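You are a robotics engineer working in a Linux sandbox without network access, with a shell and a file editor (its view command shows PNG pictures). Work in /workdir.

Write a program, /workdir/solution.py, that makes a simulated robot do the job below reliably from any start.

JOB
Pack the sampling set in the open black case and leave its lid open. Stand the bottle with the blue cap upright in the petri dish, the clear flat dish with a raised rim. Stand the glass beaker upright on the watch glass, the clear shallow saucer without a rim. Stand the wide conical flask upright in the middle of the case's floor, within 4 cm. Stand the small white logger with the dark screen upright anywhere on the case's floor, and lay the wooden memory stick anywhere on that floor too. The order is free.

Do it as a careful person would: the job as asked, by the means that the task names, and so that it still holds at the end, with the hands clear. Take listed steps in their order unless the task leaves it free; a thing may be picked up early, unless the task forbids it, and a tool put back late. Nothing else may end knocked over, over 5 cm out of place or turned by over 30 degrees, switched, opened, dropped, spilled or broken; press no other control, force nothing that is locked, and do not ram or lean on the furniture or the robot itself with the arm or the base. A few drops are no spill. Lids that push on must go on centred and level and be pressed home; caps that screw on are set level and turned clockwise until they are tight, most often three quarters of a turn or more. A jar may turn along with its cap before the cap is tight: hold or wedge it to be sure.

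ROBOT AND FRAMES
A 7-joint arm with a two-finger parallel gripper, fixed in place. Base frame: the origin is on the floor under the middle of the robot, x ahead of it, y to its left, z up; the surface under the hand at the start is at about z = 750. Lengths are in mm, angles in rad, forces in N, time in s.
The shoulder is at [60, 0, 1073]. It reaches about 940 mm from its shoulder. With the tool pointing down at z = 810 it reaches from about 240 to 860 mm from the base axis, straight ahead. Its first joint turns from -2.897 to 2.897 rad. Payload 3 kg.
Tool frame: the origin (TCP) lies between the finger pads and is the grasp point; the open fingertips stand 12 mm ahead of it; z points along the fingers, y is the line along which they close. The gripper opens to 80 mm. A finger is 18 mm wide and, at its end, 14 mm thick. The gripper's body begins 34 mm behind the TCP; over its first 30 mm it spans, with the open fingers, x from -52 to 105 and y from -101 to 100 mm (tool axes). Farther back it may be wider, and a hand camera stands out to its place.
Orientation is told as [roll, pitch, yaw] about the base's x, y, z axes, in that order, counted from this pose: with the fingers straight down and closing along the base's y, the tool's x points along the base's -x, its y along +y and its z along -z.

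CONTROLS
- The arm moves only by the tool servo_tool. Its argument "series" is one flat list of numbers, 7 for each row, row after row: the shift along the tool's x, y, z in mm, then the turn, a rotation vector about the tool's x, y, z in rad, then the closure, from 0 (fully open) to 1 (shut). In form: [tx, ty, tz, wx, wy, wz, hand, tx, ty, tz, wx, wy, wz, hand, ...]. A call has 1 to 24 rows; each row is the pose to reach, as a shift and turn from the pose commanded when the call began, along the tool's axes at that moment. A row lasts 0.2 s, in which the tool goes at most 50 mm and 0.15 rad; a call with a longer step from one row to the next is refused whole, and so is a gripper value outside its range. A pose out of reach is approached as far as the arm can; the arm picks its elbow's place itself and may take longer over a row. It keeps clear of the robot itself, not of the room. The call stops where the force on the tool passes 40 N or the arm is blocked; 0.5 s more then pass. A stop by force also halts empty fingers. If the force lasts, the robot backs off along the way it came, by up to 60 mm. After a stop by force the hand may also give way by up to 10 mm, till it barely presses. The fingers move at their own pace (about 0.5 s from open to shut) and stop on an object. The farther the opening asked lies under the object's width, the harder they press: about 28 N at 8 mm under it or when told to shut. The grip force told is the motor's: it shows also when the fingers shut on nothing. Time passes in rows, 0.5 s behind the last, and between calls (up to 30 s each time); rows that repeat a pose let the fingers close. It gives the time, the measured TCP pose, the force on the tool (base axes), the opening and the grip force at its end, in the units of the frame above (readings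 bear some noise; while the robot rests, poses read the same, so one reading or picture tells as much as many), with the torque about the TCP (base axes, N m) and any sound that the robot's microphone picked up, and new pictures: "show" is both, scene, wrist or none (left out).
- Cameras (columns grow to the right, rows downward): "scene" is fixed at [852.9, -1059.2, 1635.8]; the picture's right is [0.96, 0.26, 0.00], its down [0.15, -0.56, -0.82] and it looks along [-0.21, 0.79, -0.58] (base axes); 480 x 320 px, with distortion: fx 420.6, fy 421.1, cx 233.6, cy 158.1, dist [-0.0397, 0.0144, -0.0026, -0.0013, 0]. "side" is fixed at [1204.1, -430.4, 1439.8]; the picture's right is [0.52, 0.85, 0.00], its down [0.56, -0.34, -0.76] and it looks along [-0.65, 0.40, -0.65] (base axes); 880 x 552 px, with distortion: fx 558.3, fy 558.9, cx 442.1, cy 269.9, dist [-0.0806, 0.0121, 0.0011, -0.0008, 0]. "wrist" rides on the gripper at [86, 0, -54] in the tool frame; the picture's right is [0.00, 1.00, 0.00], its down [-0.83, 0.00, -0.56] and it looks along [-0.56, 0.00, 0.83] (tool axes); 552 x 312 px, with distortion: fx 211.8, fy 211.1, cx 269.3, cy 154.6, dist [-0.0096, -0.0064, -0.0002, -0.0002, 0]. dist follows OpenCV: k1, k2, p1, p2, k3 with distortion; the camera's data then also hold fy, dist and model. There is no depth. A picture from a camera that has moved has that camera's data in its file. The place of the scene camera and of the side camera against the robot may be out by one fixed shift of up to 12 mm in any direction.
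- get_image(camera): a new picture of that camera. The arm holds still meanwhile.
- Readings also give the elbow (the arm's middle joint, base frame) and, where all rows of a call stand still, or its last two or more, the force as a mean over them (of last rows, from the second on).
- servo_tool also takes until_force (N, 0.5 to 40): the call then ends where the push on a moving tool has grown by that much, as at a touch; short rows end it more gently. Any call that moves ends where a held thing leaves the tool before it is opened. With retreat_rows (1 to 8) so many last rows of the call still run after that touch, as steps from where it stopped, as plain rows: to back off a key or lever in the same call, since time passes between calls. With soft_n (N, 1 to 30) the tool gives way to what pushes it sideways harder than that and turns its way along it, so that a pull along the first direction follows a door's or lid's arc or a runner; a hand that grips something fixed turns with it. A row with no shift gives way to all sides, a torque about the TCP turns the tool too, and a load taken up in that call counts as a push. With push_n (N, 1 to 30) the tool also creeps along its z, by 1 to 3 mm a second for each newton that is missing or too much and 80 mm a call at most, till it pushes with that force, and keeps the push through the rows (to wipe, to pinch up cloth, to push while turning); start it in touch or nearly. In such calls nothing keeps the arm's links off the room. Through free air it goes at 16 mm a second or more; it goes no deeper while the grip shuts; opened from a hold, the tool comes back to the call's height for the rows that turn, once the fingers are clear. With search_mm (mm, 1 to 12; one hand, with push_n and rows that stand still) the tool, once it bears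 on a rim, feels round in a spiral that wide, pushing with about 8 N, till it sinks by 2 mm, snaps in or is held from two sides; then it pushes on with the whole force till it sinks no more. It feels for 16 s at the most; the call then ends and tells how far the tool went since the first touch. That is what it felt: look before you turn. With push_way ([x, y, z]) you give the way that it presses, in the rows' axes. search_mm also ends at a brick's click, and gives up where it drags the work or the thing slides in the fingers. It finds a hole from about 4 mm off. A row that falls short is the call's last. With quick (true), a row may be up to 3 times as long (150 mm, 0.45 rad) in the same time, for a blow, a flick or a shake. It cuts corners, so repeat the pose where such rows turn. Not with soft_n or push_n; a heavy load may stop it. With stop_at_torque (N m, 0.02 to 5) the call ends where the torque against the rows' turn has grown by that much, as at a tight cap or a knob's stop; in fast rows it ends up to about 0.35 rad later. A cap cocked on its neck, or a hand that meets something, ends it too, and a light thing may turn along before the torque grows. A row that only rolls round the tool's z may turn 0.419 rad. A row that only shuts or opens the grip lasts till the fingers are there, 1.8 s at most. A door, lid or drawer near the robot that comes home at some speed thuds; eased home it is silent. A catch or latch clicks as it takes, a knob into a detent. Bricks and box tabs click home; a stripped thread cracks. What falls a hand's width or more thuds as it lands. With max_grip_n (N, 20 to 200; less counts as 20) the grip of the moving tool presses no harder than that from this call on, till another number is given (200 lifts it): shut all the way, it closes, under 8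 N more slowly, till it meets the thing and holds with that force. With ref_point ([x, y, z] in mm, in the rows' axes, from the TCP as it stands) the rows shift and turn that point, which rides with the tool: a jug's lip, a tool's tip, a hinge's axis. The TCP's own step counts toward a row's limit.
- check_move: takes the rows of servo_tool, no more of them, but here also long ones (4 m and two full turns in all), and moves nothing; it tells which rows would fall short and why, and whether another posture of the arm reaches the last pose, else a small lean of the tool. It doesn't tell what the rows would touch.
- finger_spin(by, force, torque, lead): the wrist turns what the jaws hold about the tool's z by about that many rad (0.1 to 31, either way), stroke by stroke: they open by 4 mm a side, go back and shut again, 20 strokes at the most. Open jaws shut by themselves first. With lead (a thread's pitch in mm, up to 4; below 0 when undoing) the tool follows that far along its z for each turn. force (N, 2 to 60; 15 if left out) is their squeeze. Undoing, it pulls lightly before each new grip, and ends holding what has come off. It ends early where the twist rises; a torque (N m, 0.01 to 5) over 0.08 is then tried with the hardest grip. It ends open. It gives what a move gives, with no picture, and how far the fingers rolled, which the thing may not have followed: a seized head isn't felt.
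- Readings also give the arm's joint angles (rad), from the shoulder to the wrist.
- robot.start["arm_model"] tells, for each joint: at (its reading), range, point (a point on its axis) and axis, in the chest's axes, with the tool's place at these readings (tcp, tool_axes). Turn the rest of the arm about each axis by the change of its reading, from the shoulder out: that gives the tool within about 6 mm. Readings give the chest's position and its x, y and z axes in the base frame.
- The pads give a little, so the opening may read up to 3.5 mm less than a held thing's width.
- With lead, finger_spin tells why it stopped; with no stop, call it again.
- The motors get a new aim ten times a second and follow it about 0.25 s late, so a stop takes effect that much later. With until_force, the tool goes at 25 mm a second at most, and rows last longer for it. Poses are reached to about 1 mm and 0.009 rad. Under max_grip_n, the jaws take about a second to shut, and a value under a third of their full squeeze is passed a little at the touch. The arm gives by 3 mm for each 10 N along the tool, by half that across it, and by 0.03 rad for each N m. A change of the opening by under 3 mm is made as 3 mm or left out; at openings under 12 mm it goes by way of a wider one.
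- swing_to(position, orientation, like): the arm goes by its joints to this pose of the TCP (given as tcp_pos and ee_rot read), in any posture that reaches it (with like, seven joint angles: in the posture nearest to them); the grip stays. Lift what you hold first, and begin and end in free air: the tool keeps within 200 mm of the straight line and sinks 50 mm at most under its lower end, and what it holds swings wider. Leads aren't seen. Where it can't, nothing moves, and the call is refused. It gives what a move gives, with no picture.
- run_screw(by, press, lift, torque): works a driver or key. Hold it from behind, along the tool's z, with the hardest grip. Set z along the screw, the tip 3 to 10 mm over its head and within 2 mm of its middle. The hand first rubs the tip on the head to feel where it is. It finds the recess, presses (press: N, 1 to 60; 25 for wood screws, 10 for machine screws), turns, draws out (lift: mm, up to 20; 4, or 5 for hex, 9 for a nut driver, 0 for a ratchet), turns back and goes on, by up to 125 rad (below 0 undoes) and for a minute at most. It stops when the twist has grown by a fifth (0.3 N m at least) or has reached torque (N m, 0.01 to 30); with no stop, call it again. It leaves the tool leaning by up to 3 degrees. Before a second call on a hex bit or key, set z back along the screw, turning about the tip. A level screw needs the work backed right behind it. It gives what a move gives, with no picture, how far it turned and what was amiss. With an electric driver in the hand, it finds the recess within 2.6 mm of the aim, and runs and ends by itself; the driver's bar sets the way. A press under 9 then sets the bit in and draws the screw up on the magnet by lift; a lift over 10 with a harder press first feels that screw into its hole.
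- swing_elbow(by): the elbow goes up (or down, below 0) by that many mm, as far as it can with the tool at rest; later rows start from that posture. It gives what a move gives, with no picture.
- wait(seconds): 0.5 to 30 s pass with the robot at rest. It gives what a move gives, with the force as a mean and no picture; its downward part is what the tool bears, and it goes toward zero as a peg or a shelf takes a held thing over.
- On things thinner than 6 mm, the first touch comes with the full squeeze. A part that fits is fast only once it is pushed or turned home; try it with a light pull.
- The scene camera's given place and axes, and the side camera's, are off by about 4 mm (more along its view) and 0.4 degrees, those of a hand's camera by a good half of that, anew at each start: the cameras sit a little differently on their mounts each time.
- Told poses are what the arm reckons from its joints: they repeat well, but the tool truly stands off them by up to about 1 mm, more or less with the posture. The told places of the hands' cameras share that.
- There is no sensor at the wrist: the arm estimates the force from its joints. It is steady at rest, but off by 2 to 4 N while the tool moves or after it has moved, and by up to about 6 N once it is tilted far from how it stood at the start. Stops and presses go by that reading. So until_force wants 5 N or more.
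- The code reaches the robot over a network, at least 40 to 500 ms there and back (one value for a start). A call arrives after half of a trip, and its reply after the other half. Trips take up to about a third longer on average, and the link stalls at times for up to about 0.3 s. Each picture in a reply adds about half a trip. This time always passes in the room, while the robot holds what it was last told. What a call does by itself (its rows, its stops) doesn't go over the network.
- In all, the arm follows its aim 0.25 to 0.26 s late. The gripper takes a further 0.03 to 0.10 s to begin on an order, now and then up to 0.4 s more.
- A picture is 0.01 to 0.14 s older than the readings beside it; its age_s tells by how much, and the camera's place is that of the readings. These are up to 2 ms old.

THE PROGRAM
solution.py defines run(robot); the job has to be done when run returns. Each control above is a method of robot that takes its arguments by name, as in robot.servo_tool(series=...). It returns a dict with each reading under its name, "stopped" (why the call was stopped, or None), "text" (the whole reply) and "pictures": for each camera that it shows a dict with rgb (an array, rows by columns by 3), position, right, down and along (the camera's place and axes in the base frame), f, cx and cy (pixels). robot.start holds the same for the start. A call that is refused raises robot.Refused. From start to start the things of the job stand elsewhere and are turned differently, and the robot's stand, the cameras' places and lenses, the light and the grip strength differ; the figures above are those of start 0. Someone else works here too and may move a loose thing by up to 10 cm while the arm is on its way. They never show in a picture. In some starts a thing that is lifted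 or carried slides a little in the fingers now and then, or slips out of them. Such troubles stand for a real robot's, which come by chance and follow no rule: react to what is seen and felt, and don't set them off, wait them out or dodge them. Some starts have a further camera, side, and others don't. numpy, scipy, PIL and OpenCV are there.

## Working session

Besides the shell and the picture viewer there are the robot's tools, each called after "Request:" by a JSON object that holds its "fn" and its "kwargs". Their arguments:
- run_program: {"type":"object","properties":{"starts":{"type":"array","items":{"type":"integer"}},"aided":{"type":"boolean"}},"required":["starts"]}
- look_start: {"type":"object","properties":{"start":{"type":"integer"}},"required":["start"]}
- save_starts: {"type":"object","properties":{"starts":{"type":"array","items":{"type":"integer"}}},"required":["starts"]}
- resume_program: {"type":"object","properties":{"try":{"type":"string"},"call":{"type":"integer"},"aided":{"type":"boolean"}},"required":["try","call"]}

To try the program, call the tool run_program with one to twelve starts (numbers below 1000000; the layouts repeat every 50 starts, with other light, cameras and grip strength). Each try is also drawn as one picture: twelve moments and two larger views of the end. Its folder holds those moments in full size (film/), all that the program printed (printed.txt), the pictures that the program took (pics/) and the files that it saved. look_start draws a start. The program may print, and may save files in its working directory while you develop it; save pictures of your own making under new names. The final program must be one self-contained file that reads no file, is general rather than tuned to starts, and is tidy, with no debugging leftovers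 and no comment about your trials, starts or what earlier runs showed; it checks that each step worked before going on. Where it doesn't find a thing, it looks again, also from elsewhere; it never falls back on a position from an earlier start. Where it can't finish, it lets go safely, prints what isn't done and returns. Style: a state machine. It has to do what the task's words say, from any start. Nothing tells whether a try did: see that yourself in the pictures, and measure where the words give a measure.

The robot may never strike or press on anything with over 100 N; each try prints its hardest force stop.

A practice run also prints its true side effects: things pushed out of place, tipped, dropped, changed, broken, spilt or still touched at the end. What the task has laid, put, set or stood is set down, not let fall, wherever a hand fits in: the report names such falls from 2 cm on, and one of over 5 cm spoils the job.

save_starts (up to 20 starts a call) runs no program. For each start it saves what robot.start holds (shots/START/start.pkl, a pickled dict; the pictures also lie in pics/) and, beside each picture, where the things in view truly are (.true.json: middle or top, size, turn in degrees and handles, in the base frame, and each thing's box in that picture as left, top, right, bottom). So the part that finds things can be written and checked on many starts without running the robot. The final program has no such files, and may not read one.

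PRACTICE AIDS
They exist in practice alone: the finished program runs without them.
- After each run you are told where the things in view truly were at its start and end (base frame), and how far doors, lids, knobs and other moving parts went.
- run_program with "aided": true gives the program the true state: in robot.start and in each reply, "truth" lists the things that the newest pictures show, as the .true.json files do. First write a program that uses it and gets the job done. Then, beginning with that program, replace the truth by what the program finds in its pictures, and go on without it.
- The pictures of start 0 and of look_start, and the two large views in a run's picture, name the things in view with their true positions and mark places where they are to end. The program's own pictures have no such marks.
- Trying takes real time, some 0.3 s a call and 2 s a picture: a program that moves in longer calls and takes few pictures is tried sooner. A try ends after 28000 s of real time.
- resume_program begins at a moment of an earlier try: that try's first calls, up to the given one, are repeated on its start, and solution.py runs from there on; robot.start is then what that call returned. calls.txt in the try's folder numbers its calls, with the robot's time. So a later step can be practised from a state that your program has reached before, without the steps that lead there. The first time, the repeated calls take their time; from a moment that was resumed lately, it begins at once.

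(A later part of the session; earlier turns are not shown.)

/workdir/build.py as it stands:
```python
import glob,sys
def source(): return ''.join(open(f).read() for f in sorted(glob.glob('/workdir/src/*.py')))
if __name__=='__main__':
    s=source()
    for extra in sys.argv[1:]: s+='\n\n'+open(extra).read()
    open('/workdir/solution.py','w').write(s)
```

```bash
cd /workdir && cat src/f_plan.py src/e_things.py
```

```text
# ---------------------------------------------------------------- planning moves

TRUNK = [Cone(-400, 130, 105, 105, pose(at=SHOULDER)), Block((-260, -190, 0), (190, 190, 745))]
HAND_CORNERS = np.vstack([balls(grid([0], [-76, 76], [-98, -60]), 30), PALM_BALLS[-3:-2]])
ARM_SLACK = 8.0
SAFE_LEVEL = BENCH_Z + 175
POSTURE_SEEDS = np.vstack([grid([0, 0.6, -0.6, 1.2, -1.2], [1]), grid([0, 0.7, -0.7], [-1])])
LONGEST_SWING = np.array([1.0, 0.9, 1.0, 0.9, 1.4, 1.2, 2.0])


def straight(*stances, count=5):
    """Evenly spaced stances along the lines through the given ones, without the first."""
    share = np.linspace(0, 1, count + 1)[1:, None]
    return np.concatenate([a[..., None, :] + share * (b - a)[..., None, :]
                           for a, b in zip(stances, stances[1:])], -2)


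def crowding(gap, least):
    """The cost of coming that close to something; below the least gap it is endless."""
    return np.where(gap < least, np.inf, 10 / np.maximum(gap + 2, 1))


def best_of(costs, count):
    order = np.argsort(costs)[:count]
    return order[np.isfinite(costs[order])]


class Space:
    """The room as it stands for a hand with some opening, and with a thing held by some stance."""

    def __init__(self, solids, opening, kind=None, held=None):
        self.solids, self.cover, self.upright = list(solids), hand_balls(opening), None
        if kind is not None:
            thing = inverse(stance_pose(held))
            self.cover = np.vstack([self.cover, balls(apply(thing, kind.cover[:, :3]), kind.cover[:, 3])])
            self.upright = thing[:3, 2]

    def tool_gap(self, tools):
        return clearance(apply(tools, self.cover[:, :3]), self.cover[:, 3], self.solids + TRUNK)

    def hand_gap(self, stances):
        return self.tool_gap(stance_pose(stances))

    def arm_gap(self, frames):
        """How far the arm stays from the room and from its own hand."""
        corners = apply(inverse(frames[..., 4, :, :]) @ frames[..., 7, :, :], HAND_CORNERS[:, :3])
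        forearm = ARM_BALLS[4]
        apart = np.linalg.norm(corners[..., None, :] - forearm[:, :3], axis=-1) - HAND_CORNERS[:, 3:] - forearm[:, 3]
        return np.minimum(clearance(*arm_balls(frames), self.solids, 40 + ARM_SLACK) - ARM_SLACK, apart.min((-1, -2)) + 10)

    def gap(self, joints):
        frames = link_frames(joints)
        return np.minimum(self.arm_gap(frames), self.tool_gap(frames[..., 7, :, :]))

    def arm_cost(self, joints):
        """The cost of postures, for nearness to the room, to the joints' limits and to a straight or flipped wrist."""
        slack = np.minimum(joints - JOINT_LOW, JOINT_HIGH - joints).min(-1)
        return (crowding(self.arm_gap(link_frames(joints)), 2) + 0.04 / (slack + 0.03)
                + 0.03 / (np.abs(joints[..., 5]) + 0.02) + 0.5 * (joints[..., 5] < 0) + 0.1 * np.abs(joints[..., 2]))

    def posture_cost(self, stances):
        """The cost of the most natural posture that reaches each stance; endless if there is none."""
        cost = np.full(len(stances), np.inf)
        goals = stance_pose(stances)
        near = np.linalg.norm(goals[:, :3, 3] - 207 * goals[:, :3, 2] - SHOULDER, axis=1) < 805
        for seed in POSTURE_SEEDS:
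            todo = np.flatnonzero(near & np.isinf(cost))
            if len(todo):
                joints, reached = natural_joints(goals[todo], *seed)
                cost[todo[reached]] = self.arm_cost(joints[reached])
        return cost

    def follow(self, joints, paths):
        """The postures in which the arm ends these paths of stances, and the worst cost on the way."""
        joints = np.array(np.broadcast_to(joints, (len(paths), 7)))
        cost = np.zeros(len(paths))
        for k in range(paths.shape[1]):
            alive = np.flatnonzero(np.isfinite(cost))
            if len(alive):
                after, reached = solve_joints(stance_pose(paths[alive, k]), joints[alive], 8)
                smooth = np.abs(after - joints[alive]).max(1) < 0.4
                joints[alive] = after
                cost[alive] = np.where(reached & smooth, np.maximum(cost[alive], self.arm_cost(after)), np.inf)
        return joints, cost

    def entries(self, paths, costs, tightest=0):
        """Postures from which the arm can follow the paths: each one's path, joints and cost."""
        index = np.tile(np.arange(len(paths)), len(POSTURE_SEEDS))
        joints, reached = natural_joints(stance_pose(paths[index, tightest]), *np.repeat(POSTURE_SEEDS, len(paths), 0).T)
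        index, joints = index[reached], joints[reached]
        first, before = self.follow(joints, paths[index, tightest::-1])
        after = self.follow(joints, paths[index, tightest:])[1]
        cost = costs[index] + np.maximum(before, after)
        keep = best_of(cost, 40)
        return index[keep], first[keep], cost[keep]

    def righted(self, tools):
        """The tool poses, turned as little as it takes to hold any load upright."""
        if self.upright is None:
            return tools
        lean = tools[:, :3, :3] @ self.upright
        axis = np.cross(lean, UP)
        axis *= (np.arccos(np.clip(lean[:, 2], -1, 1)) / (np.linalg.norm(axis, axis=1) + 1e-9))[:, None]
        return pose(from_rotvec(axis) @ tools[:, :3, :3], tools[:, :3, 3])

    def stations(self, joints, goals, count, spread, random):
        """Free postures strewn about the ways from the joints to the goals, any load upright."""
        share = np.clip(random.uniform(-0.25, 1.25, (count, 1)), 0, 1)
        seeds = joints + share * (goals[random.integers(len(goals), size=count)] - joints)
        size = spread * random.uniform(0.1, 1, (count, 1))
        seeds = np.clip(seeds + size * random.normal(0, 0.15, (count, 7)) * LONGEST_SWING, JOINT_LOW, JOINT_HIGH)
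        tools = tool_pose(seeds)
        inward = (tools[:, :3, 3] - SHOULDER) * (1, 1, 0) * random.uniform(-0.1, 0.3, (count, 1))
        shift = random.normal(0, 50, (count, 3)) + random.uniform(0, 280, (count, 1)) * UP - inward
        ends = np.tile(np.vstack([joints, goals]), (3, 1))
        rises = np.repeat([60, 110, 170], len(ends) // 3)[:, None] * UP
        tools = np.vstack([moved(tools, size * shift), moved(tool_pose(ends), rises)])
        found = solve_joints(self.righted(tools), np.vstack([seeds, ends]), 8)[0]
        for _ in range(3):
            found = solve_joints(self.righted(tool_pose(found)), found, 2)[0]
        tools = tool_pose(found)
        return found[(np.abs(self.righted(tools) - tools).max((1, 2)) < 0.03) & (self.gap(found) > 20)]

    def swing_cost(self, a, b, gap_a, gap_b):
        """The cost of going by the joints from postures a to b, whose own gaps are given."""
        share = np.linspace(0, 1, 17)[1:-1, None]
        frames = link_frames(a[:, None] + share * (b - a)[:, None])
        tools, ends = frames[..., 7, :, :], tool_pose(np.stack([a, b], 1))[..., :3, 3]
        gap = np.minimum(self.arm_gap(frames), self.tool_gap(tools))
        away = np.linalg.norm(tools[..., None, :3, 3] - ends[:, None], axis=-1)
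        least = np.minimum(18, (np.stack([gap_a, gap_b], 1)[:, None] - 2 + 0.1 * away).min(-1))
        bad = (ends[..., 2].min(1) - tools[..., 2, 3].min(1) > 35) | (away.sum(-1).max(1) > away[:, 0].sum(-1) + 90)
        if self.upright is not None:
            bad |= (tools[..., 2, :3] @ self.upright).min(1) < np.cos(0.17)
        return np.where(bad, np.inf, 3 * (crowding(gap, least) - crowding(40, 0)).mean(1))

    def skimming(self, nodes):
        """For each pair of postures, the cost of travelling low over the bench between them."""
        tools = tool_pose(nodes)
        low = SAFE_LEVEL - (apply(tools, self.cover[:, :3])[..., 2] - self.cover[:, 3]).min(1)
        depth = np.mean([np.maximum(share * low[:, None] + (1 - share) * low, 0) for share in (0.1, 0.3, 0.5, 0.7, 0.9)], 0)
        return depth * np.linalg.norm(tools[:, None, :2, 3] - tools[:, :2, 3], axis=-1) / 4000

    def route(self, joints, goals, costs):
        """The postures through which the arm swings to the most worthwhile goal, and its index; or None."""
        random = np.random.default_rng(0)
        for count, spread in ((130, 1.0), (260, 1.6), (500, 2.0), (900, 1.4)) if len(goals) else ():
            likely = goals[best_of(costs + 0.4 * np.abs((goals - joints) / LONGEST_SWING).max(1), int(8 * spread))]
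            way = self.search(np.vstack([joints, goals, self.stations(joints, likely, count, spread, random)]), costs)
            if way:
                return way
        return None

    def search(self, nodes, costs):
        """The cheapest way from the first node to one of those behind it that have costs, trying few swings."""
        gaps, goals = self.gap(nodes), np.arange(len(costs)) + 1
        apart = np.abs((nodes[:, None] - nodes) / LONGEST_SWING)
        hoped = np.where(apart.max(-1) < 1, 0.12 + 0.25 * np.linalg.norm(apart, axis=-1) ** 1.5, np.inf)
        hoped += self.skimming(nodes)
        tried, found = np.isinf(hoped) | np.eye(len(nodes), dtype=bool), None
        for batch in (15, 30, 60, 120, 200, 300, 400, 500, 600, 700, 800):
            before = dijkstra(hoped, indices=0)
            after = (dijkstra(hoped, indices=goals) + costs[:, None]).min(0)
            if np.isinf(after[0]) or (found and found[0] < after[0] + 0.1 + batch / 250):
                break
            through = np.where(tried, np.inf, before[:, None] + hoped + after)
            i, j = np.unravel_index(best_of(through.ravel(), batch), through.shape)
            if len(i):
                hoped[i, j] = hoped[j, i] = hoped[i, j] + self.swing_cost(nodes[i], nodes[j], gaps[i], gaps[j])
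                tried[i, j] = tried[j, i] = True
            length, previous = dijkstra(np.where(tried, hoped, np.inf), indices=0, return_predecessors=True)
            for goal in best_of(length[goals] + costs, 1):
                way = [goals[goal]]
                while previous[way[0]] > 0:
                    way.insert(0, previous[way[0]])
                found = length[goals[goal]] + costs[goal], nodes[way], goal
        return found and found[1:]


# ---------------------------------------------------------------- the things and how they are held

def stance_pose(stance):
    """Tool poses for stances: rows of x, y, z, yaw and tilt."""
    return pose(tool_axes(stance[..., 3], stance[..., 4]), stance[..., :3])


def stance_of(tool):
    yaw = np.arctan2(-tool[0, 1], tool[1, 1])
    return np.array([*tool[:3, 3], yaw, np.arctan2(*-(turn(2, -yaw) @ tool[:3, 2])[::2])])


def stance_at(spot, grip):
    """The stances that take things at spots (x, y, z, yaw) by grips, which are stances in their frames."""
    spot, grip = np.asarray(spot, float), np.asarray(grip, float)
    at = spot[..., :3] + (turn(2, spot[..., 3]) @ grip[..., :3, None])[..., 0]
    return np.concatenate([at, np.stack(np.broadcast_arrays(spot[..., 3] + grip[..., 3], grip[..., 4]), -1)], -1)


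def spot_frame(spot):
    return flat_pose(*np.moveaxis(np.asarray(spot, float), -1, 0))


def spot_of(frame):
    return np.array([*frame[:3, 3], yaw_of(frame)])


def shifted(stance, shift):
    shift = np.asarray(shift, float)
    return stance + np.concatenate([shift, np.zeros(shift.shape[:-1] + (stance.shape[-1] - 3,))], -1)


def backed_off(stance, distance):
    return shifted(stance, -distance * stance_pose(stance)[..., :3, 2])


class Grip:
    """One way to hold a thing: the stances that do it, the width held and how much it is disliked."""

    def __init__(self, yaws, tilt, height, width, opening, cost, back=0.0):
        yaws = np.asarray(yaws, float)
        self.stances = np.column_stack([back * np.cos(yaws), back * np.sin(yaws), np.full(len(yaws), height),
                                        yaws, np.full(len(yaws), tilt)])
        self.width, self.opening, self.cost = width, opening, cost


class Kind:
    """A thing's looks, its shape as solids and as balls in the frame of its foot, and its grips."""

    def __init__(self, name, looks, solids, cover=None, grips=()):
        self.name, self.looks, self.solids, self.cover = name, looks, solids, cover
        self.radius, self.height = solids[0].half[:2].min(), solids[-1].frame[2, 3] + solids[-1].half[2]
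        self.grips = [g for g in grips if clearance(
            apply(stance_pose(g.stances[:1]), PALM_BALLS[:, :3]), PALM_BALLS[:, 3], solids)[0] > 3]


def round_cover(*rings):
    """Balls that line a round thing, ring by ring of radius and height."""
    return np.vstack([balls(ring(r - 6, z, 16 if r > 25 else 8), 6) for r, z in rings])


def block_cover(half_x, half_y, height, radius):
    steps = [np.linspace(low + radius, high - radius, int((high - low) / (3 * radius)) + 2)
             for low, high in ((-half_x, half_x), (-half_y, half_y), (0, height))]
    return balls(np.unique(grid(*steps), axis=0), radius + 0.5)


ALL_YAWS = np.radians(np.arange(0, 360, 15))
ALONG, ACROSS = np.array([0, np.pi]), np.array([QUARTER, -QUARTER])


def tilts(*degrees):
    return np.radians(sorted({sign * d for d in degrees for sign in (1, -1)}))


BOTTLE = Kind("bottle", BOTTLE_LOOKS, [Cone(0, 100, 35, 35), Cone(100, 116, 35, 22), Cone(116, 142, 23.5, 23.5)],
              round_cover((35, 6), (35, 24), (35, 42), (35, 60), (35, 78), (35, 96), (23.5, 122), (23.5, 136)),
              [Grip(ALL_YAWS, t, 130, 47, 76, abs(t)) for t in tilts(0, 10, 20, 30, 45, 60)])
BEAKER = Kind("beaker", BEAKER_LOOKS, [Cone(0, 95, 35.5, 35.5)],
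              round_cover((35, 6), (35, 24), (35, 42), (35, 60), (35, 76), (39, 89)),
              [Grip(ALL_YAWS, t, 71 + 20 * abs(t), 69, 80, 2 * abs(t)) for t in tilts(0, 8, 15, 22, 30, 38)])
FLASK = Kind("flask", FLASK_LOOKS, [Cone(0, 14, 42, 42), Cone(14, 105, 42, 17), Cone(105, 145, 18, 18)],
             round_cover((42, 6), (40, 22), (35, 40), (29, 62), (23, 85), (18, 110), (18, 139)),
             [Grip(ALL_YAWS, t, 121 + 6 * abs(t), 35, 70, abs(t)) for t in tilts(0, 15, 30, 45, 60)])
LOGGER = Kind("logger", LOGGER_LOOKS, [Block((-34, -14, 0), (34, 14, 70)), Block((-26, -14, 70), (26, 14, 78))],
              block_cover(34, 14, 76, 6),
              [Grip(ALONG, t, 52 + 5 * abs(t), 28, 60, abs(t), np.clip(22 * t, -17, 17)) for t in tilts(0, 15, 30, 42, 52, 62, 72)]
              + [Grip(ACROSS, t, 55, 68, 80, 0.7 + abs(t)) for t in tilts(0, 15, 30, 42, 52, 62, 72)])
STICK = Kind("wooden memory stick", STICK_LOOKS, [Block((-10.5, -32, 0), (10.5, 32, 10))], block_cover(10.5, 32, 10, 4.5),
             [Grip(yaws, t, 1.5 + 12 * np.cos(t) + 8 * abs(np.sin(t)), width, opening, cost + abs(t), back)
              for yaws, width, opening, cost, back in (
                  (ACROSS, 21, 40, 0, 0), (ACROSS, 21, 29, 0.6, 0), (ACROSS, 21, 29, 1, 20), (ACROSS, 21, 29, 1, -20),
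                  (ALONG, 64, 78, 3, 0))
              for t in tilts(0, 12, 24, 36, 48)])
WHITE_STICK = Kind("white memory stick", WHITE_STICK_LOOKS, [Block((-9.5, -22.5, 0), (9.5, 22.5, 8))])
PETRI = Kind("petri dish", PETRI_LOOKS, [Cone(0, 14, 44, 44)])
WATCH_GLASS = Kind("watch glass", WATCH_GLASS_LOOKS, [Cone(0, 13, 40, 40)])
BOX = Kind("black box", None, [Block((-76, -27, 0), (76, 27, 87))], block_cover(76, 27, 87, 9),
           [Grip(ALONG, t, 70, 50, 80, abs(t)) for t in tilts(0, 15, 30)])

PACKING_ORDER = [STICK, LOGGER, BEAKER, BOTTLE, FLASK]
DISH_FOR = {BOTTLE: PETRI, BEAKER: WATCH_GLASS}
SEAT = {PETRI: 4.0, WATCH_GLASS: 9.0}
```

```bash
cd /workdir && grep -n -A22 '^carry beaker' runs/024_start218/log.txt | cut -c1-200 | head -50; echo; grep -v '^    ' runs/024_start226/log.txt | cut -c1-170 | sed -n '1,110p'
```

```text
179:carry beaker
180-    100 swing 192 [614.2, 146.8, 1045.1] [-0.5, 2.6, -2.5] 68.5 16.4  
181-    101 swing 194 [744.1, 276.0, 1080.6] [-1.0, 0.7, -2.1] 68.5 16.5  
182-    102 swing 196 [744.5, 277.2, 911.4] [0.9, -0.3, -1.1] 68.5 17.1  
183-aim beaker
184-    103 pic [743.0, 277.0, 882.0] [835.0, 930.0] -57.0 0
185-  slide [-0. -0.  0.] true [-1.3  0.2  0. ] 0
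186-set_down beaker
187-    104 servo 200 [744.6, 276.8, 856.8] [-2.0, 0.0, -0.6] 68.5 16.1  
188-    105 servo 203 [744.5, 276.7, 839.1] [-0.1, 0.4, 2.2] 68.5 16.2 stopped in row 13: the force on the tool changed by as much as was asked; the commanded pose now lie 
189-    106 servo 204 [744.5, 276.7, 839.1] [-0.1, 0.2, 2.0] 79.5 0.1  
190-    107 servo 206 [740.4, 260.0, 901.7] [-1.0, 2.0, -2.0] 79.5 0.1  
191-  MOVED watch glass [744. 282. 760.] [743. 282. 760.] 11
192-check beaker
193-    108 pic [733.0, 276.0, 810.0] [756.0, 864.0] -56.0 9
194-  confirm beaker False 0.17 shift 1.2 single e[10.7  0.1] z7 now e[11.7  0.8] z7 spout -2
195-relocate beaker
196-    109 swing 208 [669.0, 251.4, 1099.4] [-0.4, 2.5, -0.8] 79.5 0.1  
197-    110 swing 210 [691.9, 260.0, 983.8] [-0.7, 1.9, 1.3] 79.5 0.0  
198-    111 pic [733.0, 276.0, 810.0] [756.0, 864.0] -56.0 9
199-    112 swing 212 [723.7, 180.6, 960.7] [-2.8, 3.3, -1.8] 79.5 0.1  
200-    113 pic [733.0, 276.0, 810.0] [756.0, 864.0] -56.0 9
201-  search beaker 2 0.42 e[128.7 -80.5] z-6 0.2s

survey 
  ws [671.  153.2] -45.0 0.37
  case [ 589.8 -344.9] -32.6 0.22 {'name': 'tool case', 'top': [579.0, -339.0, 754.0], 'size': [270.0, 230.0], 'yaw': -33.0}
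  ws [666.5 157.2] -44.9 0.55
  case [ 578.7 -333.7] -33.3 0.33 {'name': 'tool case', 'top': [579.0, -339.0, 754.0], 'size': [270.0, 230.0], 'yaw': -33.0}
  search bottle 2 0.69 e[-0.1 -0.1] z0 0.4s
  search beaker 2 0.79 e[-1.5 -0.1] z0 0.5s
  search flask 2 0.83 e[0.5 1. ] z0 0.8s
  search logger 2 0.74 e[-0.3  0.6] z0 y0 1.0s
  search wooden memory stick 2 0.80 e[-0.8 -0.6] z0 y-1 1.1s
  search white memory stick 2 0.83 e[-0.6  0.4] z-0 y0 1.1s
inspect_case 
  box 0.80 [ 682.  -380.5  803.3] [([665.0, -370.0, 803.0], -124.0, 84), ([681.0, -381.0, 805.0], -127.0, 90)]
  search watch glass 4 0.85 e[ 0.3 -0.5] z4 0.4s
  search petri dish 4 0.66 e[-1.  -0.8] z0 0.7s
approach box
grasp box
  MOVED small black box [ 665. -370.  803.] [ 670. -375.  803.] 89
  MOVED watch glass [ 691. -331.  760.] [ 691. -330.  759.] 0
  MOVED small black box [ 670. -375.  803.] [ 670. -375.  827.] 89
  MOVED black box lid [ 679. -381.  804.] [ 679. -382.  829.] 89
try_hold box
shift box
  MOVED watch glass [ 691. -330.  759.] [ 700. -332.  759.] 0
  MOVED small black box [ 670. -375.  827.] [ 625. -368.  801.] 89
  MOVED black box lid [ 679. -382.  829.] [ 637. -370.  802.] 89
  MOVED small black box [ 625. -368.  801.] [ 625. -368.  796.] 90
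  MOVED black box lid [ 637. -370.  802.] [ 637. -370.  798.] 90
release box
  MOVED small black box [ 625. -368.  796.] [ 621. -367.  796.] 83
relocate box
inspect_case box
  box 0.80 [ 637.5 -369.2  796.9] [([621.0, -367.0, 796.0], -103.0, 84), ([637.0, -370.0, 798.0], -103.0, 90)]
  search watch glass 4 0.83 e[0.9 0.5] z0 1.4s
  search petri dish 4 0.66 e[-0.7 -0.8] z0 1.9s
choose box
  plan wooden memory stick w21 tilt0 n2 3s
approach stick
  confirm wooden memory stick True 0.76 shift 1.1 single e[-0.   0.1] z-0 y-0 now e[-0.4 -0.2] z0 y-0 
  shows wooden memory stick True 0.75 shift 0.6
grasp stick
try_hold stick
  slide [ 0.  0. -0.] true [0.4 0.2 0. ] 0
hoist stick
carry stick
aim stick
  slide [-0.  0.  0.] true [-0.   0.8  1. ] 0
set_down stick
check stick
  confirm wooden memory stick True 0.77 shift 1.9 single e[-0.3  0.6] z0 y0 now e[-0.3  0.6] z0 y0 
choose stick
  plan logger w68 tilt-30 n4 2s
approach logger
  confirm logger True 0.71 shift 0.6 single e[-0.7  0.3] z0 y0 now e[-0.5  0.5] z0 y0 
  shows logger True 0.58 shift 0.3
grasp logger
try_hold logger
  slide [ 0. -0. -0.] true [-0.5 -0.5 -0. ] 0
hoist logger
carry logger
aim logger
  slide [ 0.  0. -0.] true [ 0.9  0.6 -1. ] 0
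set_down logger
check logger
  confirm logger True 0.83 shift 1.0 single e[0.4 0.7] z0 y0 now e[0.4 0.7] z0 y0 
choose logger
examine beaker
  confirm beaker True 0.64 shift 0.7 single e[-0.8 -0.3] z0 now e[-1.2 -0.1] z0 spout -7
  spout True -2
choose beaker
  plan beaker w69 tilt38 n1 3s
approach beaker
  confirm beaker True 0.43 shift 1.5 single e[-0.5 -1.4] z0 now e[-1.1 -0.6] z0 spout -2
  shows beaker True 0.52 shift 0.7
grasp beaker
try_hold beaker
  slide [-0. -0. -0.] true [ 1.1 -0.4 -0. ] 0
hoist beaker
carry beaker
aim beaker
  slide [ 0.  0. -0.] true [-0.8 -0.2  0. ] 0
set_down beaker
check beaker
  confirm beaker False 0.24 shift 1.3 single e[ 2.6 -0.5] z1 now e[ 3.7 -1.2] z1 spout -1
relocate beaker
  search beaker 2 0.56 e[1.7 1.4] z1 0.5s
choose beaker
  plan bottle w47 tilt-30 n2 2s
approach bottle
  confirm bottle True 0.75 shift 1.0 single e[ 0.3 -1. ] z0 now e[ 0.1 -0.5] z0 
  shows bottle True 0.68 shift 0.9
grasp bottle
try_hold bottle
  slide [ 0. -0.  0.] true [-0.1 -0.5  0. ] 0
hoist bottle
carry bottle
  MOVED room logger [ 515. -409.  792.] [ 510. -421.  792.] 0
  MOVED petri dish [ 541. -232.  761.] [ 542. -227.  761.] 0
  MOVED small black box [ 621. -367.  796.] [ 625. -368.  797.] 87
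recover bottle
relocate bottle
  search bottle 2 0.18 e[0.4 2.1] z14 0.2s
  search bottle 3 0.20 e[27.1  3. ] z14 0.4s
  search bottle 3 0.16 e[ 13.2 -15.3] z14 0.2s
  search bottle 3 0.19 e[36.3 26.7] z14 0.3s
  search bottle 3 0.15 e[36.6 15.6] z14 0.3s
  search bottle 3 0.20 e[ 4.7 -6.4] z14 0.3s
choose bottle
search bottle
  search bottle 2 0.19 e[-17.5  -6.1] z14 0.3s
```

View /workdir/runs/024_start226/film.png

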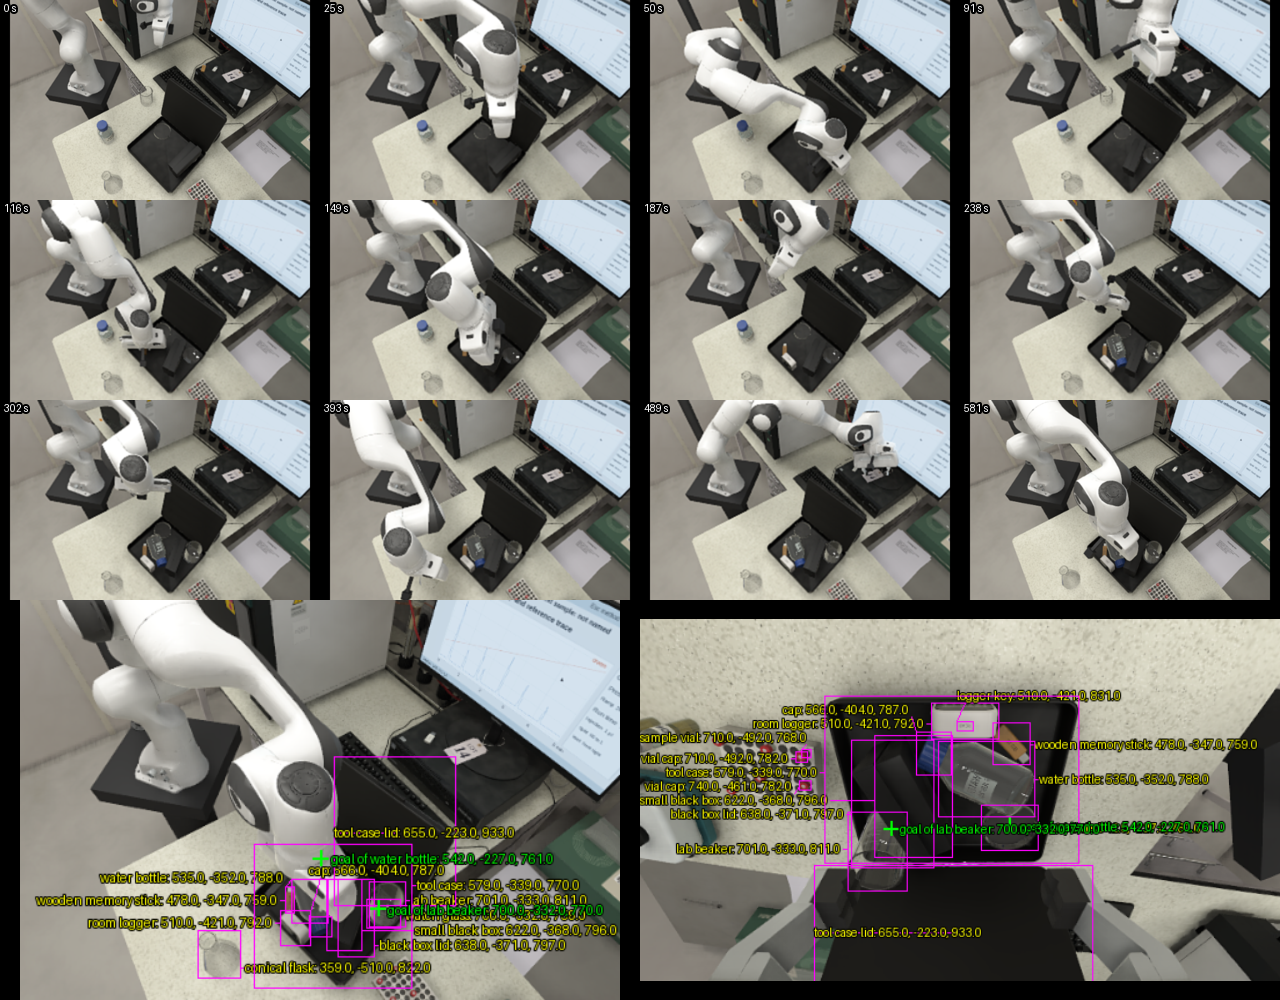

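```bash
cd /workdir && cat dbg.py lib.py; sed -n 1,16p runs/024_start226/log.txt | cut -c1-330; grep -n -B3 -A8 'held thing left' runs/024_start226/log.txt | cut -c1-220 | head -50
```

```text
from lib import *
def why(w,kind,joints,opening=80):
    space=Space(w.solids(without=[kind]),opening)
    for grip in kind.grips:
        paths,cost=pick_ways(w,kind,grip);keep=best_of(cost,24);total=cost[keep]+space.posture_cost(paths[keep,GRIP_STEP])
        o=f'w{grip.width}/{grip.opening} t{np.degrees(grip.stances[0,4]):.0f}: hand {len(keep)} post {np.isfinite(total).sum()}'
        if np.isfinite(total).any():
            keep=keep[best_of(total,14)];idx,post,c=space.entries(paths[keep],cost[keep],GRIP_STEP);o+=f' entries {len(idx)}'
            ways,pl,_=place_ways(w,kind,grip.stances[keep][0],grip.opening);o+=f' | ways {len(pl)} entries {len(space.entries(ways[:8],pl[:8],SET_STEP)[2])}'
            if len(idx) and len(pl):
                r=Space(w.solids(),opening).route(joints,post,c);o+=f' route {bool(r)}'
                if r:
                    k=r[1];o+=f' onward {bool(plan_placing(w,kind,grip.stances[keep][idx[k]],grip,space.follow(post[k],paths[keep][idx[k],None])[0][0]))}'
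        if len(keep): print(o)
if __name__=='__main__':
    w,d=lworld(sys.argv[1],sys.argv[2],int(sys.argv[4]) if len(sys.argv)>4 else -1);print({k.name:v for k,v in w.spots.items()});why(w,[k for k in PACKING_ORDER if sys.argv[3] in k.name][0],d['joints'])
import build,time,sys,os
from util import *
exec(compile(build.source(),'all','exec'))
np.set_printoptions(suppress=True,linewidth=200,precision=2)
def sviews(s,cams=('scene','side','wrist')):
    d=start(s);return [View(d['pictures'][c],np.array(d['joint angles']),d['opening'],told_frame(d['pictures'][c]) if c=='wrist' else None) for c in cams]
def wrap(a): return (a+np.pi)%(2*np.pi)-np.pi
def truecase(s):
    c,a=casepose(truth(s));return flat_pose(c[0],c[1],750,a)
def rtool(r): return pose(Rotation.from_euler("xyz", r["ee_rot"]).as_matrix() @ TOOL_DOWN, r["tcp_pos"])
def shots(run,tags=None):
    "pictures of a recorded run: dicts with view, tag, truth, tool, opening, n"
    log=pickle.load(open(f'/workdir/runs/{run}/log.pkl','rb'));out=[];last=None;r=log[0][2];T={}
    M=camera_mount(r['pictures']['wrist'],np.array(r['joint angles']),rtool(r),r['opening'])
    for n,(name,args,r,tag) in enumerate(log):
        if 'time' in r: last=r
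        T={**T,**{t['name']:t for t in r.get('truth',[])}}
        for c,p in (r.get('pictures') or {}).items():
            if tags and not any((tag or 'start').endswith(t) for t in tags): continue
            v=View(p,np.array(last['joint angles']),last['opening'],rtool(last)@M if c=='wrist' else None)
            out.append(dict(view=v,cam=c,tag=tag or 'start',truth={t['name']:t for t in r.get('truth',[])},all=T,n=n,opening=last['opening'],joints=np.array(last['joint angles']),tool=rtool(last)))
    return out
def bgr(v,g=.7): return np.ascontiguousarray(gam(v.rgb[...,::-1].astype(np.uint8),g))
def runs(*pre): return [r for r in sorted(os.listdir('/workdir/runs')) if r[:3] in pre and os.path.exists(f'/workdir/runs/{r}/log.pkl')]
def tc(S):
    for sh in S:
        if 'tool case' in sh['truth']:
            t=sh['truth']['tool case'];c=t.get('centre',t.get('top'));return flat_pose(c[0],c[1],750,np.radians(t['yaw']))
def tframe(t): return flat_pose(*t['centre'][:2],t['foot_top_z'][0],np.radians(t['yaw']))
def alltruth(s):
    T={}
    for k in (s%50,s%50+50):
        if os.path.exists(f'/workdir/shots/{k}'): T={**truth(k),**T}
    return T
def truews(s,T=None):
    T={**alltruth(s),**(T or {})}
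    if 'space key' in T:
        k=np.array(T['space key']['centre']);a=0 if k[1]>400 else -np.pi/4
        return flat_pose(*(k-turn(2,a)@[355-360,424-582,0])[:2],750,a)
KN={k.name:k for k in PACKING_ORDER+[WHITE_STICK,PETRI,WATCH_GLASS,BOX]}
def lworld(run,tag=None,i=-1):
    "World as the program knew it when it entered a state"
    W=pickle.load(open(f'/workdir/runs/{run}/worlds.pkl','rb'));d=[x for x in W if tag is None or x['tag'].startswith(tag)][i];w=World()
    w.workstation,w.case,w.spots,w.packed,w.unseen=d['ws'],d['case'],{KN[k]:v for k,v in d['spots'].items()},{KN[k] for k in d['packed']},[]
    w.box=[Block(-h,h,f) for h,f in d['box']]
    if w.box: w.spots[BOX]=Footprint(w.box).spot
    return w,d
survey 
  ws [671.  153.2] -45.0 0.37
  case [ 589.8 -344.9] -32.6 0.22 {'name': 'tool case', 'top': [579.0, -339.0, 754.0], 'size': [270.0, 230.0], 'yaw': -33.0}
    1 servo 3 [467.7, 126.1, 1099.7] [-0.7, 1.7, -0.6] 80.0 0.0 stopped in row 4: the arm was blocked (forearm on something outside); the commanded pose is now the  ['the forearm leant on something, up to 42 N', 'stops so far: 1']
    2 pic
    3 servo 4 [466.1, 124.8, 1099.1] [-1.5, 1.0, -1.7] 80.0 0.0 stopped in row 2: the arm was blocked (forearm on something outside); the commanded pose is now the  ['the forearm leant on something, up to 30 N', 'stops so far: 2']
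    4 pic
  ws [666.5 157.2] -44.9 0.55
  case [ 578.7 -333.7] -33.3 0.33 {'name': 'tool case', 'top': [579.0, -339.0, 754.0], 'size': [270.0, 230.0], 'yaw': -33.0}
    5 swing 7 [420.4, -107.4, 1095.0] [0.0, 1.1, -1.9] 80.0 0.0  ['the forearm leant on something, up to 5 N', 'stops so far: 2']
    6 pic
    7 swing 9 [269.7, -396.3, 1094.3] [-0.6, 1.2, -0.1] 80.0 0.0  ['stops so far: 2']
    8 pic
  search bottle 2 0.69 e[-0.1 -0.1] z0 0.4s
  search beaker 2 0.79 e[-1.5 -0.1] z0 0.5s
  search flask 2 0.83 e[0.5 1. ] z0 0.8s
224-hoist bottle
225-    130 servo 229 [278.5, -320.6, 1054.8] [1.1, -0.1, -6.3] 46.5 19.7  ['stops so far: 2']
226-carry bottle
227:    131 swing 231 [513.0, -256.9, 1123.7] [1.9, -1.9, -1.6] 44.2 0.0 the held thing left the tool; the commanded pose is now the measured one ['heard: thud', 'stops so far: 2']
228-  MOVED room logger [ 515. -409.  792.] [ 510. -421.  792.] 0
229-  MOVED petri dish [ 541. -232.  761.] [ 542. -227.  761.] 0
230-  MOVED small black box [ 621. -367.  796.] [ 625. -368.  797.] 87
231-recover bottle
232-    132 servo 232 [510.4, -259.1, 1122.6] [2.5, -0.8, 0.3] 80.0 0.0  ['stops so far: 2']
233-relocate bottle
234-    133 swing 235 [489.0, -234.2, 1039.7] [1.2, 1.1, 3.7] 80.0 0.0  ['stops so far: 2']
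235-    134 swing 238 [481.7, -233.0, 981.0] [3.5, -1.9, -0.3] 80.0 0.1  ['stops so far: 2']
--
562-    338 pic [371.0, -523.0, 848.0] [775.0, 921.0] -116.0 0
563-  slide [-0. -0. -0.] true [-0.7  0.4  0. ] 0
564-hoist flask
565:    339 servo 509 [372.4, -523.2, 958.1] [-0.9, 0.0, -1.5] 33.8 0.0 stopped in row 8: the held thing left the tool; the commanded pose is now the measured one ['stops so far: 2']
566-recover flask
567-    340 servo 510 [372.4, -523.3, 958.0] [-0.3, 0.7, -1.6] 79.8 0.1  ['stops so far: 2']
568-  MOVED conical flask [ 375. -524.  826.] [ 361. -512.  822.] 0
569-relocate flask
570-    341 swing 514 [423.2, -466.7, 961.5] [-1.4, -0.7, -4.0] 79.8 0.0  ['stops so far: 2']
571-    342 pic [361.0, -512.0, 822.0] [750.0, 895.0] -120.0 0
572-    343 swing 515 [345.3, -519.6, 974.9] [1.6, 0.8, -1.8] 79.8 0.1  ['stops so far: 2']
573-    344 pic [361.0, -512.0, 822.0] [750.0, 895.0] -120.0 0
--
669-  search petri dish 2 0.59 e[-1.1  0.3] z0 0.3s
670-  search watch glass 2 0.35 e[-154.9  -20.9] z0 0.2s
671-finish flask
672:SUMMARY woo log bea1 bot125!BAD(z737,t91) fla279!BAD(z750,t0) 1052s calls397 stop@survey :stopped in row 4: the arm was blocked (forearm on something ; stop@survey :stopped in row 2: the arm was blocked (forearm on s
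```

```bash
cd /workdir && grep -v '^    ' runs/024_start243/log.txt | cut -c1-170 | sed -n '8,36p'; grep -v '^    ' runs/024_start243/log.txt | cut -c1-170 | tail -22
```

```text
  search wooden memory stick 2 0.69 e[ 1.  -0.4] z-0 y1 1.2s
  search white memory stick 2 0.80 e[1.2 1.3] z0 y0 2.3s
inspect_case 
  box 0.74 [ 656.3 -228.2  804.8] [([655.0, -228.0, 808.0], -137.0, 16), ([658.0, -226.0, 796.0], -137.0, 16)]
  search watch glass 4 0.89 e[1.  0.8] z0 0.4s
  search petri dish 4 0.57 e[ 1.9 -1.8] z0 0.5s
push_box box
inspect_case box
  box 0.73 [ 657.1 -227.   806.4] [([656.0, -228.0, 808.0], -137.0, 16), ([659.0, -226.0, 797.0], -137.0, 16)]
  search watch glass 4 0.88 e[1.1 1.2] z0 1.1s
  search petri dish 4 0.59 e[ 1.8 -1.8] z0 1.8s
push_box box
inspect_case box
  box 0.74 [ 657.7 -226.4  806.6] [([656.0, -227.0, 808.0], -137.0, 16), ([659.0, -225.0, 797.0], -137.0, 16)]
  search watch glass 4 0.88 e[1.1 1.2] z0 0.5s
  search petri dish 4 0.58 e[ 1.8 -1.6] z0 0.6s
choose box
  plan wooden memory stick w21 tilt12 n2 6s
approach stick
  MOVED wooden memory stick [755. 273. 851.] [757. 259. 851.] 0
  MOVED wooden memory stick [757. 259. 851.] [760. 234. 851.] 0
  confirm wooden memory stick False 0.11 shift 1.6 single e[-2.5 39.2] z-0 y-1 now e[-4.  38.6] z-0 y-3 
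relocate stick
  search wooden memory stick 2 0.75 e[-1. -0.] z0 y1 1.1s
choose stick
  plan wooden memory stick w21 tilt12 n1 6s
approach stick
  confirm wooden memory stick True 0.72 shift 1.0 single e[-0.  0.] z0 y0 now e[-0.4  0.1] z0 y0 
  shows wooden memory stick True 0.77 shift 0.9
  confirm bottle True 0.70 shift 2.1 single e[ 0.2 -0.1] z0 now e[-1.4  0.8] z0 
  confirm logger True 0.71 shift 2.5 single e[0.9 1.3] z0 y-0 now e[ 1.2 -0.4] z0 y-1 
  confirm beaker True 0.46 shift 1.8 single e[-0.1  1.5] z1 now e[-0.5  1.1] z1 spout 4
  confirm wooden memory stick True 0.83 shift 0.3 single e[ 0.4 -0. ] z0 y-1 now e[0.2 0.1] z0 y-1 
  search petri dish 2 0.51 e[ 0.2 -2.7] z0 0.4s
  search watch glass 2 0.45 e[ 2.6 -1.1] z0 0.2s
start_over flask
choose flask
  plan flask None 2s
  plan flask None 2s
  plan flask None 2s
  plan flask None 1s
  plan flask None 2s
  plan flask None 2s
  plan flask None 2s
  plan flask None 2s
  plan flask None 2s
  plan flask None 2s
  plan flask None 1s
review flask
finish flask
SUMMARY woo log bea2 bot2 fla449!BAD(z750,t0) 445s calls157 push_box box; push_box box; moved wooden memory stick 14 t0 @approach stick; moved wooden memory stick 25 t0 @
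```

```bash
cd /workdir && cat src/i_scout.py src/h_robot.py
```

```text
# ---------------------------------------------------------------- looking for things

# Stops of the hand's camera: what it aims at and from where, in the frame of the workstation, the case or a thing.
BENCH_STOPS = [((x, y, 0), (x, y, z)) for x, y, z in (
    (0, -400, 440), (80, -700, 440), (230, -720, 400), (-20, -550, 330), (250, -350, 400),
    (0, -300, 350), (50, -800, 350), (330, -620, 400), (-130, -350, 400))]
COMPUTER_STOPS = [((x, 70, 110), eye) for x, eye in (
    (170, (100, -60, 340)), (170, (260, -60, 340)), (80, (40, -20, 300)), (260, (220, -20, 290)), (170, (170, 20, 330)))]
CASE_STOPS = [((0, 20, 10), eye) for eye in (
    (-150, -40, 330), (0, -170, 330), (150, -40, 330), (0, -10, 340), (-130, -130, 290), (130, -130, 290))]
CLOSE_STOPS = [((0, 0, 40), eye) for eye in (
    (-70, 70, 300), (-70, -70, 300), (20, 0, 330), (-160, 0, 270), (30, 130, 320), (30, -130, 320), (-40, 0, 430))]
SPOUT_STOPS = [((0, 0, 100), (0, 0, z)) for z in (260, 320, 400)]


def slide_in_hand(kind, frame, tool, view):
    """The way by which a held thing has slid from that frame; nothing unless the picture shows it clearly."""
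    matcher, across = kind.looks.matcher(), tool[:3, 1]
    guesses = [moved(frame, aside * np.cross(across, UP) - down * UP) for aside, down in grid(range(-12, 13, 6), range(0, 37, 6))]
    fits = [fit(guess, [view], matcher, SHIFT, (9, 6, 3)) for guess in guesses]
    slides = np.array([found[:3, 3] - frame[:3, 3] for found, _ in fits])
    agreed = np.array([agreed for _, agreed in fits]) * (np.abs(slides @ across) < 6) * (slides[:, 2] < 5)
    far = np.linalg.norm(slides - np.outer(slides @ across, across), axis=1) > 6
    unmoved = np.max(agreed[~far], initial=fit(frame, [view], matcher, SHIFT, (4, 3))[1])
    best = np.argmax(agreed)
    return (slides[best] - slides[best] @ across * across) * (agreed[best] > max(unmoved + 0.1, 0.3))


class Scout:
    """Finds the things, taking the hand's camera to where it needs pictures from."""

    def __init__(self, arm, world):
        self.arm, self.world = arm, world
        self.evidence, self.spout_known = {}, False

    def find_furniture(self):
        """Find the workstation and the case, rising and looking to both sides as far as that needs it."""
        views, high = self.arm.views_in(self.arm.robot.start), self.arm.stance
        high[2] = max(high[2], 1170)
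        for yaws in ((), (0.9, -0.9), (0.0, 1.5, -1.5)):
            for high[3] in yaws:
                self.arm.slide((moved(self.arm.aim, (high[2] - self.arm.aim[2, 3]) * UP), 30), (high, 30))
                views.append(self.arm.view())
            self.world.workstation, first = find_workstation(views)
            self.world.case, second = find_case(views, self.world.workstation)
            if min(first, second) > 0.33:
                return True
        return min(first, second) > 0.2

    def refit_furniture(self, views):
        world = self.world
        for name, hulls, blocks in (("case", CASE_HULLS, [CASE_BODY, LID]), ("workstation", WORKSTATION_HULLS, [COMPUTER, KEYBOARD])):
            others = world.blinds()[:2] if name == "case" else placed([CASE_BODY, LID], world.case)
            frame, agreed = fit(getattr(world, name), views, dark_outline(hulls, blocks, others + world.box), LEVEL, (8, 5, 3))
            if agreed > 0.3:
                setattr(world, name, frame)

    def tour(self, frame, stops, least):
        """Look from the stops in turn; from the least number on, yield the pictures taken so far."""
        views = []
        for stop in stops:
            swings = plan_look(self.world, self.arm.joints, self.arm.mount, *apply(frame, stop))
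            if swings is not None and self.arm.swing(swings):
                views.append(self.arm.view())
                if len(views) >= least:
                    yield views
        if 0 < len(views) < least:
            yield views

    def seek(self, kind, views, middle, reach, level=None, least=None, blinds=()):
        """Search the pictures for the thing, within reach of the middle and on that level if one is given."""
        world, chart = self.world, Chart(middle, reach, 1.5 if kind in SEAT else 2)
        ground = world.ground(chart, dishes=kind not in SEAT)
        allowed = np.ones(chart.shape, bool) if level is None else ground == level
        for other, spot in world.spots.items():
            if other is not kind and ((other in SEAT) == (kind in SEAT) or other is FLASK):
                allowed &= np.linalg.norm(chart.xy - spot[:2], axis=-1) > other.radius + kind.radius - 6
        frame, agreed = kind.looks.search(views, chart, ground, allowed, [*world.blinds(), *blinds])
        if agreed < (least or kind.looks.least):
            return False
        self.evidence[kind], world.spots[kind] = list(views), spot_of(frame)
        self.spout_known &= kind is not BEAKER
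        return True

    def seek_missing(self, kinds, *where):
        """Seek those of the kinds that aren't known yet; true once all are."""
        return all([kind in self.world.spots or self.seek(kind, *where) for kind in kinds])

    def find_vessels(self):
        for views in self.tour(self.world.workstation, BENCH_STOPS, 2):
            self.refit_furniture(views)
            middle = apply(self.world.workstation, [(150, -530, 0)])[0]
            if self.seek_missing([BOTTLE, BEAKER, FLASK], views[-3:], middle, 520, BENCH_Z):
                break

    def find_small_things(self):
        middle = apply(self.world.workstation, [(170, 110, 0)])[0]
        for views in self.tour(self.world.workstation, COMPUTER_STOPS, 2):
            where = views[-3:], middle, 230, BENCH_Z + COMPUTER_TOP
            if self.seek_missing([LOGGER, STICK], *where):
                self.seek(WHITE_STICK, *where)
                break

    def find_in_case(self):
        """Find the dishes, and the black box if it is in the case."""
        world = self.world
        for views in self.tour(world.case, CASE_STOPS, 4):
            self.refit_furniture(views)
            world.spots.pop(BOX, None)
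            world.box, agreed = find_box(views, world.case)
            if world.box:
                world.spots[BOX] = Footprint(world.box).spot
            if self.seek_dishes(list(SEAT), views) and abs(agreed - BOX_LEAST) > 0.05:
                break

    def seek_dishes(self, dishes, views):
        """Seek the dishes afresh, a plainly seen watch glass first, since it could pass for the petri dish."""
        where = views[-4:], self.world.case[:2, 3], 180, FLOOR_LEVEL
        for dish in dishes:
            self.world.spots.pop(dish, None)
        if WATCH_GLASS in dishes:
            self.seek(WATCH_GLASS, *where, least=0.7)
        return self.seek_missing(dishes, *where)

    def find_dishes_again(self, dishes):
        return any(self.seek_dishes(dishes, views) for views in self.tour(self.world.case, CASE_STOPS, 4))

    def find_again(self, kind, near):
        """Look from above for a thing that should be near that point; true if it is found."""
        frame = flat_pose(*near[:3], np.arctan2(near[1], near[0]))
        return any(self.seek(kind, views[-3:], near, 170) for views in self.tour(frame, CLOSE_STOPS, 2))

    def find_anywhere(self, kind):
        """Look for a thing on the bench, on the computer and in the case; true if it is found."""
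        world = self.world
        for frame, stops, reach in ((world.case, CASE_STOPS, 260), (world.workstation, BENCH_STOPS, 300),
                                    (world.workstation, COMPUTER_STOPS, 300)):
            for views in self.tour(frame, stops, 2):
                middle = np.mean([view.on_level(view.centre, BENCH_Z)[0] for view in views[-2:]], 0)
                if self.seek(kind, views[-3:], middle, reach) and self.find_again(kind, world.spots.pop(kind)):
                    return True
        return False

    def finds_elsewhere(self, dish, views, blinds=()):
        """Whether the pictures show the dish's spot, but the dish clearly better at another, which is then noted."""
        world, before, solids = self.world, self.world.spots[dish], [*self.world.blinds(), *blinds]
        if any(view.sees(before[:3] + ring(dish.radius, dish.height), solids).mean() > 0.4 for view in views):
            agreed = dish.looks.refit(spot_frame(before), views, solids)[1]
            self.seek(dish, views, world.case[:2, 3], 180, FLOOR_LEVEL, max(0.45, agreed + 0.18), blinds)
        return np.linalg.norm(world.spots[dish][:2] - before[:2]) > 3

    def shows(self, kind, view, least, leeway):
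        """Whether the picture shows the thing at its spot; along the line of sight it tells little."""
        known = spot_frame(self.world.spots[kind])
        frame, agreed = kind.looks.refit(known, [view], self.world.blinds())
        off, sight = frame[:3, 3] - known[:3, 3], unit(known[:3, 3] + kind.height * UP - view.eye)
        return agreed > least and np.linalg.norm(off - 0.7 * (off @ sight) * sight) < leeway

    def confirm(self, kind, view, least, leeway):
        """Whether the picture shows the thing at its spot, which is then fitted anew to all pictures that do."""
        if not self.shows(kind, view, least, leeway):
            return False
        self.evidence[kind].append(view)
        frame = kind.looks.refit(spot_frame(self.world.spots[kind]), self.evidence[kind], self.world.blinds())[0]
        self.world.spots[kind] = spot_of(frame)
        return True

    def find_spout(self):
        """Look down on the beaker to see how it is turned; false if it is gone."""
        spots = self.world.spots
        views = next(self.tour(spot_frame(spots[BEAKER]), SPOUT_STOPS, 1), [])
        if not all(self.confirm(BEAKER, view, 0.3, 4) for view in views):
            return False
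        spots[BEAKER][3], self.spout_known = spout_yaw(spot_frame(spots[BEAKER]), self.evidence[BEAKER]), True
        return True


# ---------------------------------------------------------------- driving the robot

class Arm:
    """The robot's controls, with the last readings and the pose and opening last asked for."""

    def __init__(self, robot):
        self.robot, self.reading = robot, robot.start
        self.aim, self.asked = self.tool, FULL_OPENING
        self.mount = camera_mount(robot.start["pictures"]["wrist"], self.joints, self.tool, self.opening)

    @property
    def joints(self):
        return np.array(self.reading["joint angles"])

    @property
    def opening(self):
        return self.reading["opening"]

    @property
    def tool(self):
        return pose(Rotation.from_euler("xyz", self.reading["ee_rot"]).as_matrix() @ TOOL_DOWN, self.reading["tcp_pos"])

    @property
    def stance(self):
        return stance_of(self.aim)

    def note(self, reply, aim):
        """Take in a move's reply; true if the tool got where it was sent."""
        self.reading = reply
        arrived = not reply["stopped"] and np.linalg.norm(self.tool[:3, 3] - aim[:3, 3]) < 5
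        self.aim = aim if arrived else self.tool
        return arrived

    def swing(self, postures):
        """Go by the joints through the postures; false if that was cut short."""
        for joints in postures:
            goal = tool_pose(joints)
            angles = Rotation.from_matrix(goal[:3, :3] @ TOOL_DOWN).as_euler("xyz")
            try:
                arrived = self.note(self.robot.swing_to(position=goal[:3, 3].tolist(), orientation=angles.tolist(),
                                                        like=joints.tolist()), goal)
            except self.robot.Refused:
                arrived = self.slide(*[(tool, 25) for tool in tool_pose(segment(self.joints, joints, 9)[1:])])
            if not arrived or np.abs(self.joints - joints).max() > 0.5:
                return False
        return True

    def slide(self, *legs, **options):
        """Go straight through legs of (stance or pose, mm a row); false if that was cut short."""
        poses = [self.aim]
        for goal, pace in legs:
            goal = stance_pose(goal) if goal.ndim == 1 else goal
            way = inverse(poses[-1]) @ goal
            count = int(max(np.linalg.norm(way[:3, 3]) / pace, np.linalg.norm(rotvec(way[:3, :3])) / 0.08) + 0.999)
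            first = poses[-1]
            poses += [between(first, goal, (k + 1) / count) for k in range(count)]
        poses = poses[1:] or poses
        for chunk in range(0, len(poses), 24):
            steps = inverse(self.aim) @ np.array(poses[chunk:chunk + 24])
            closure = np.full(len(steps), 1 - self.asked / FULL_OPENING)
            series = np.column_stack([steps[:, :3, 3], rotvec(steps[:, :3, :3]), closure])
            if not self.note(self.robot.servo_tool(series=series.ravel().tolist(), **options), self.aim @ steps[-1]):
                return False
        return True

    def jaws(self, opening):
        if opening != self.asked:
            self.asked = opening
            self.slide()

    def views_in(self, reply):
        return [View(picture, self.joints, self.opening, self.tool @ self.mount if camera == "wrist" else None)
                for camera, picture in reply["pictures"].items()]

    def view(self):
        return self.views_in(self.robot.get_image(camera="wrist"))[0]
```

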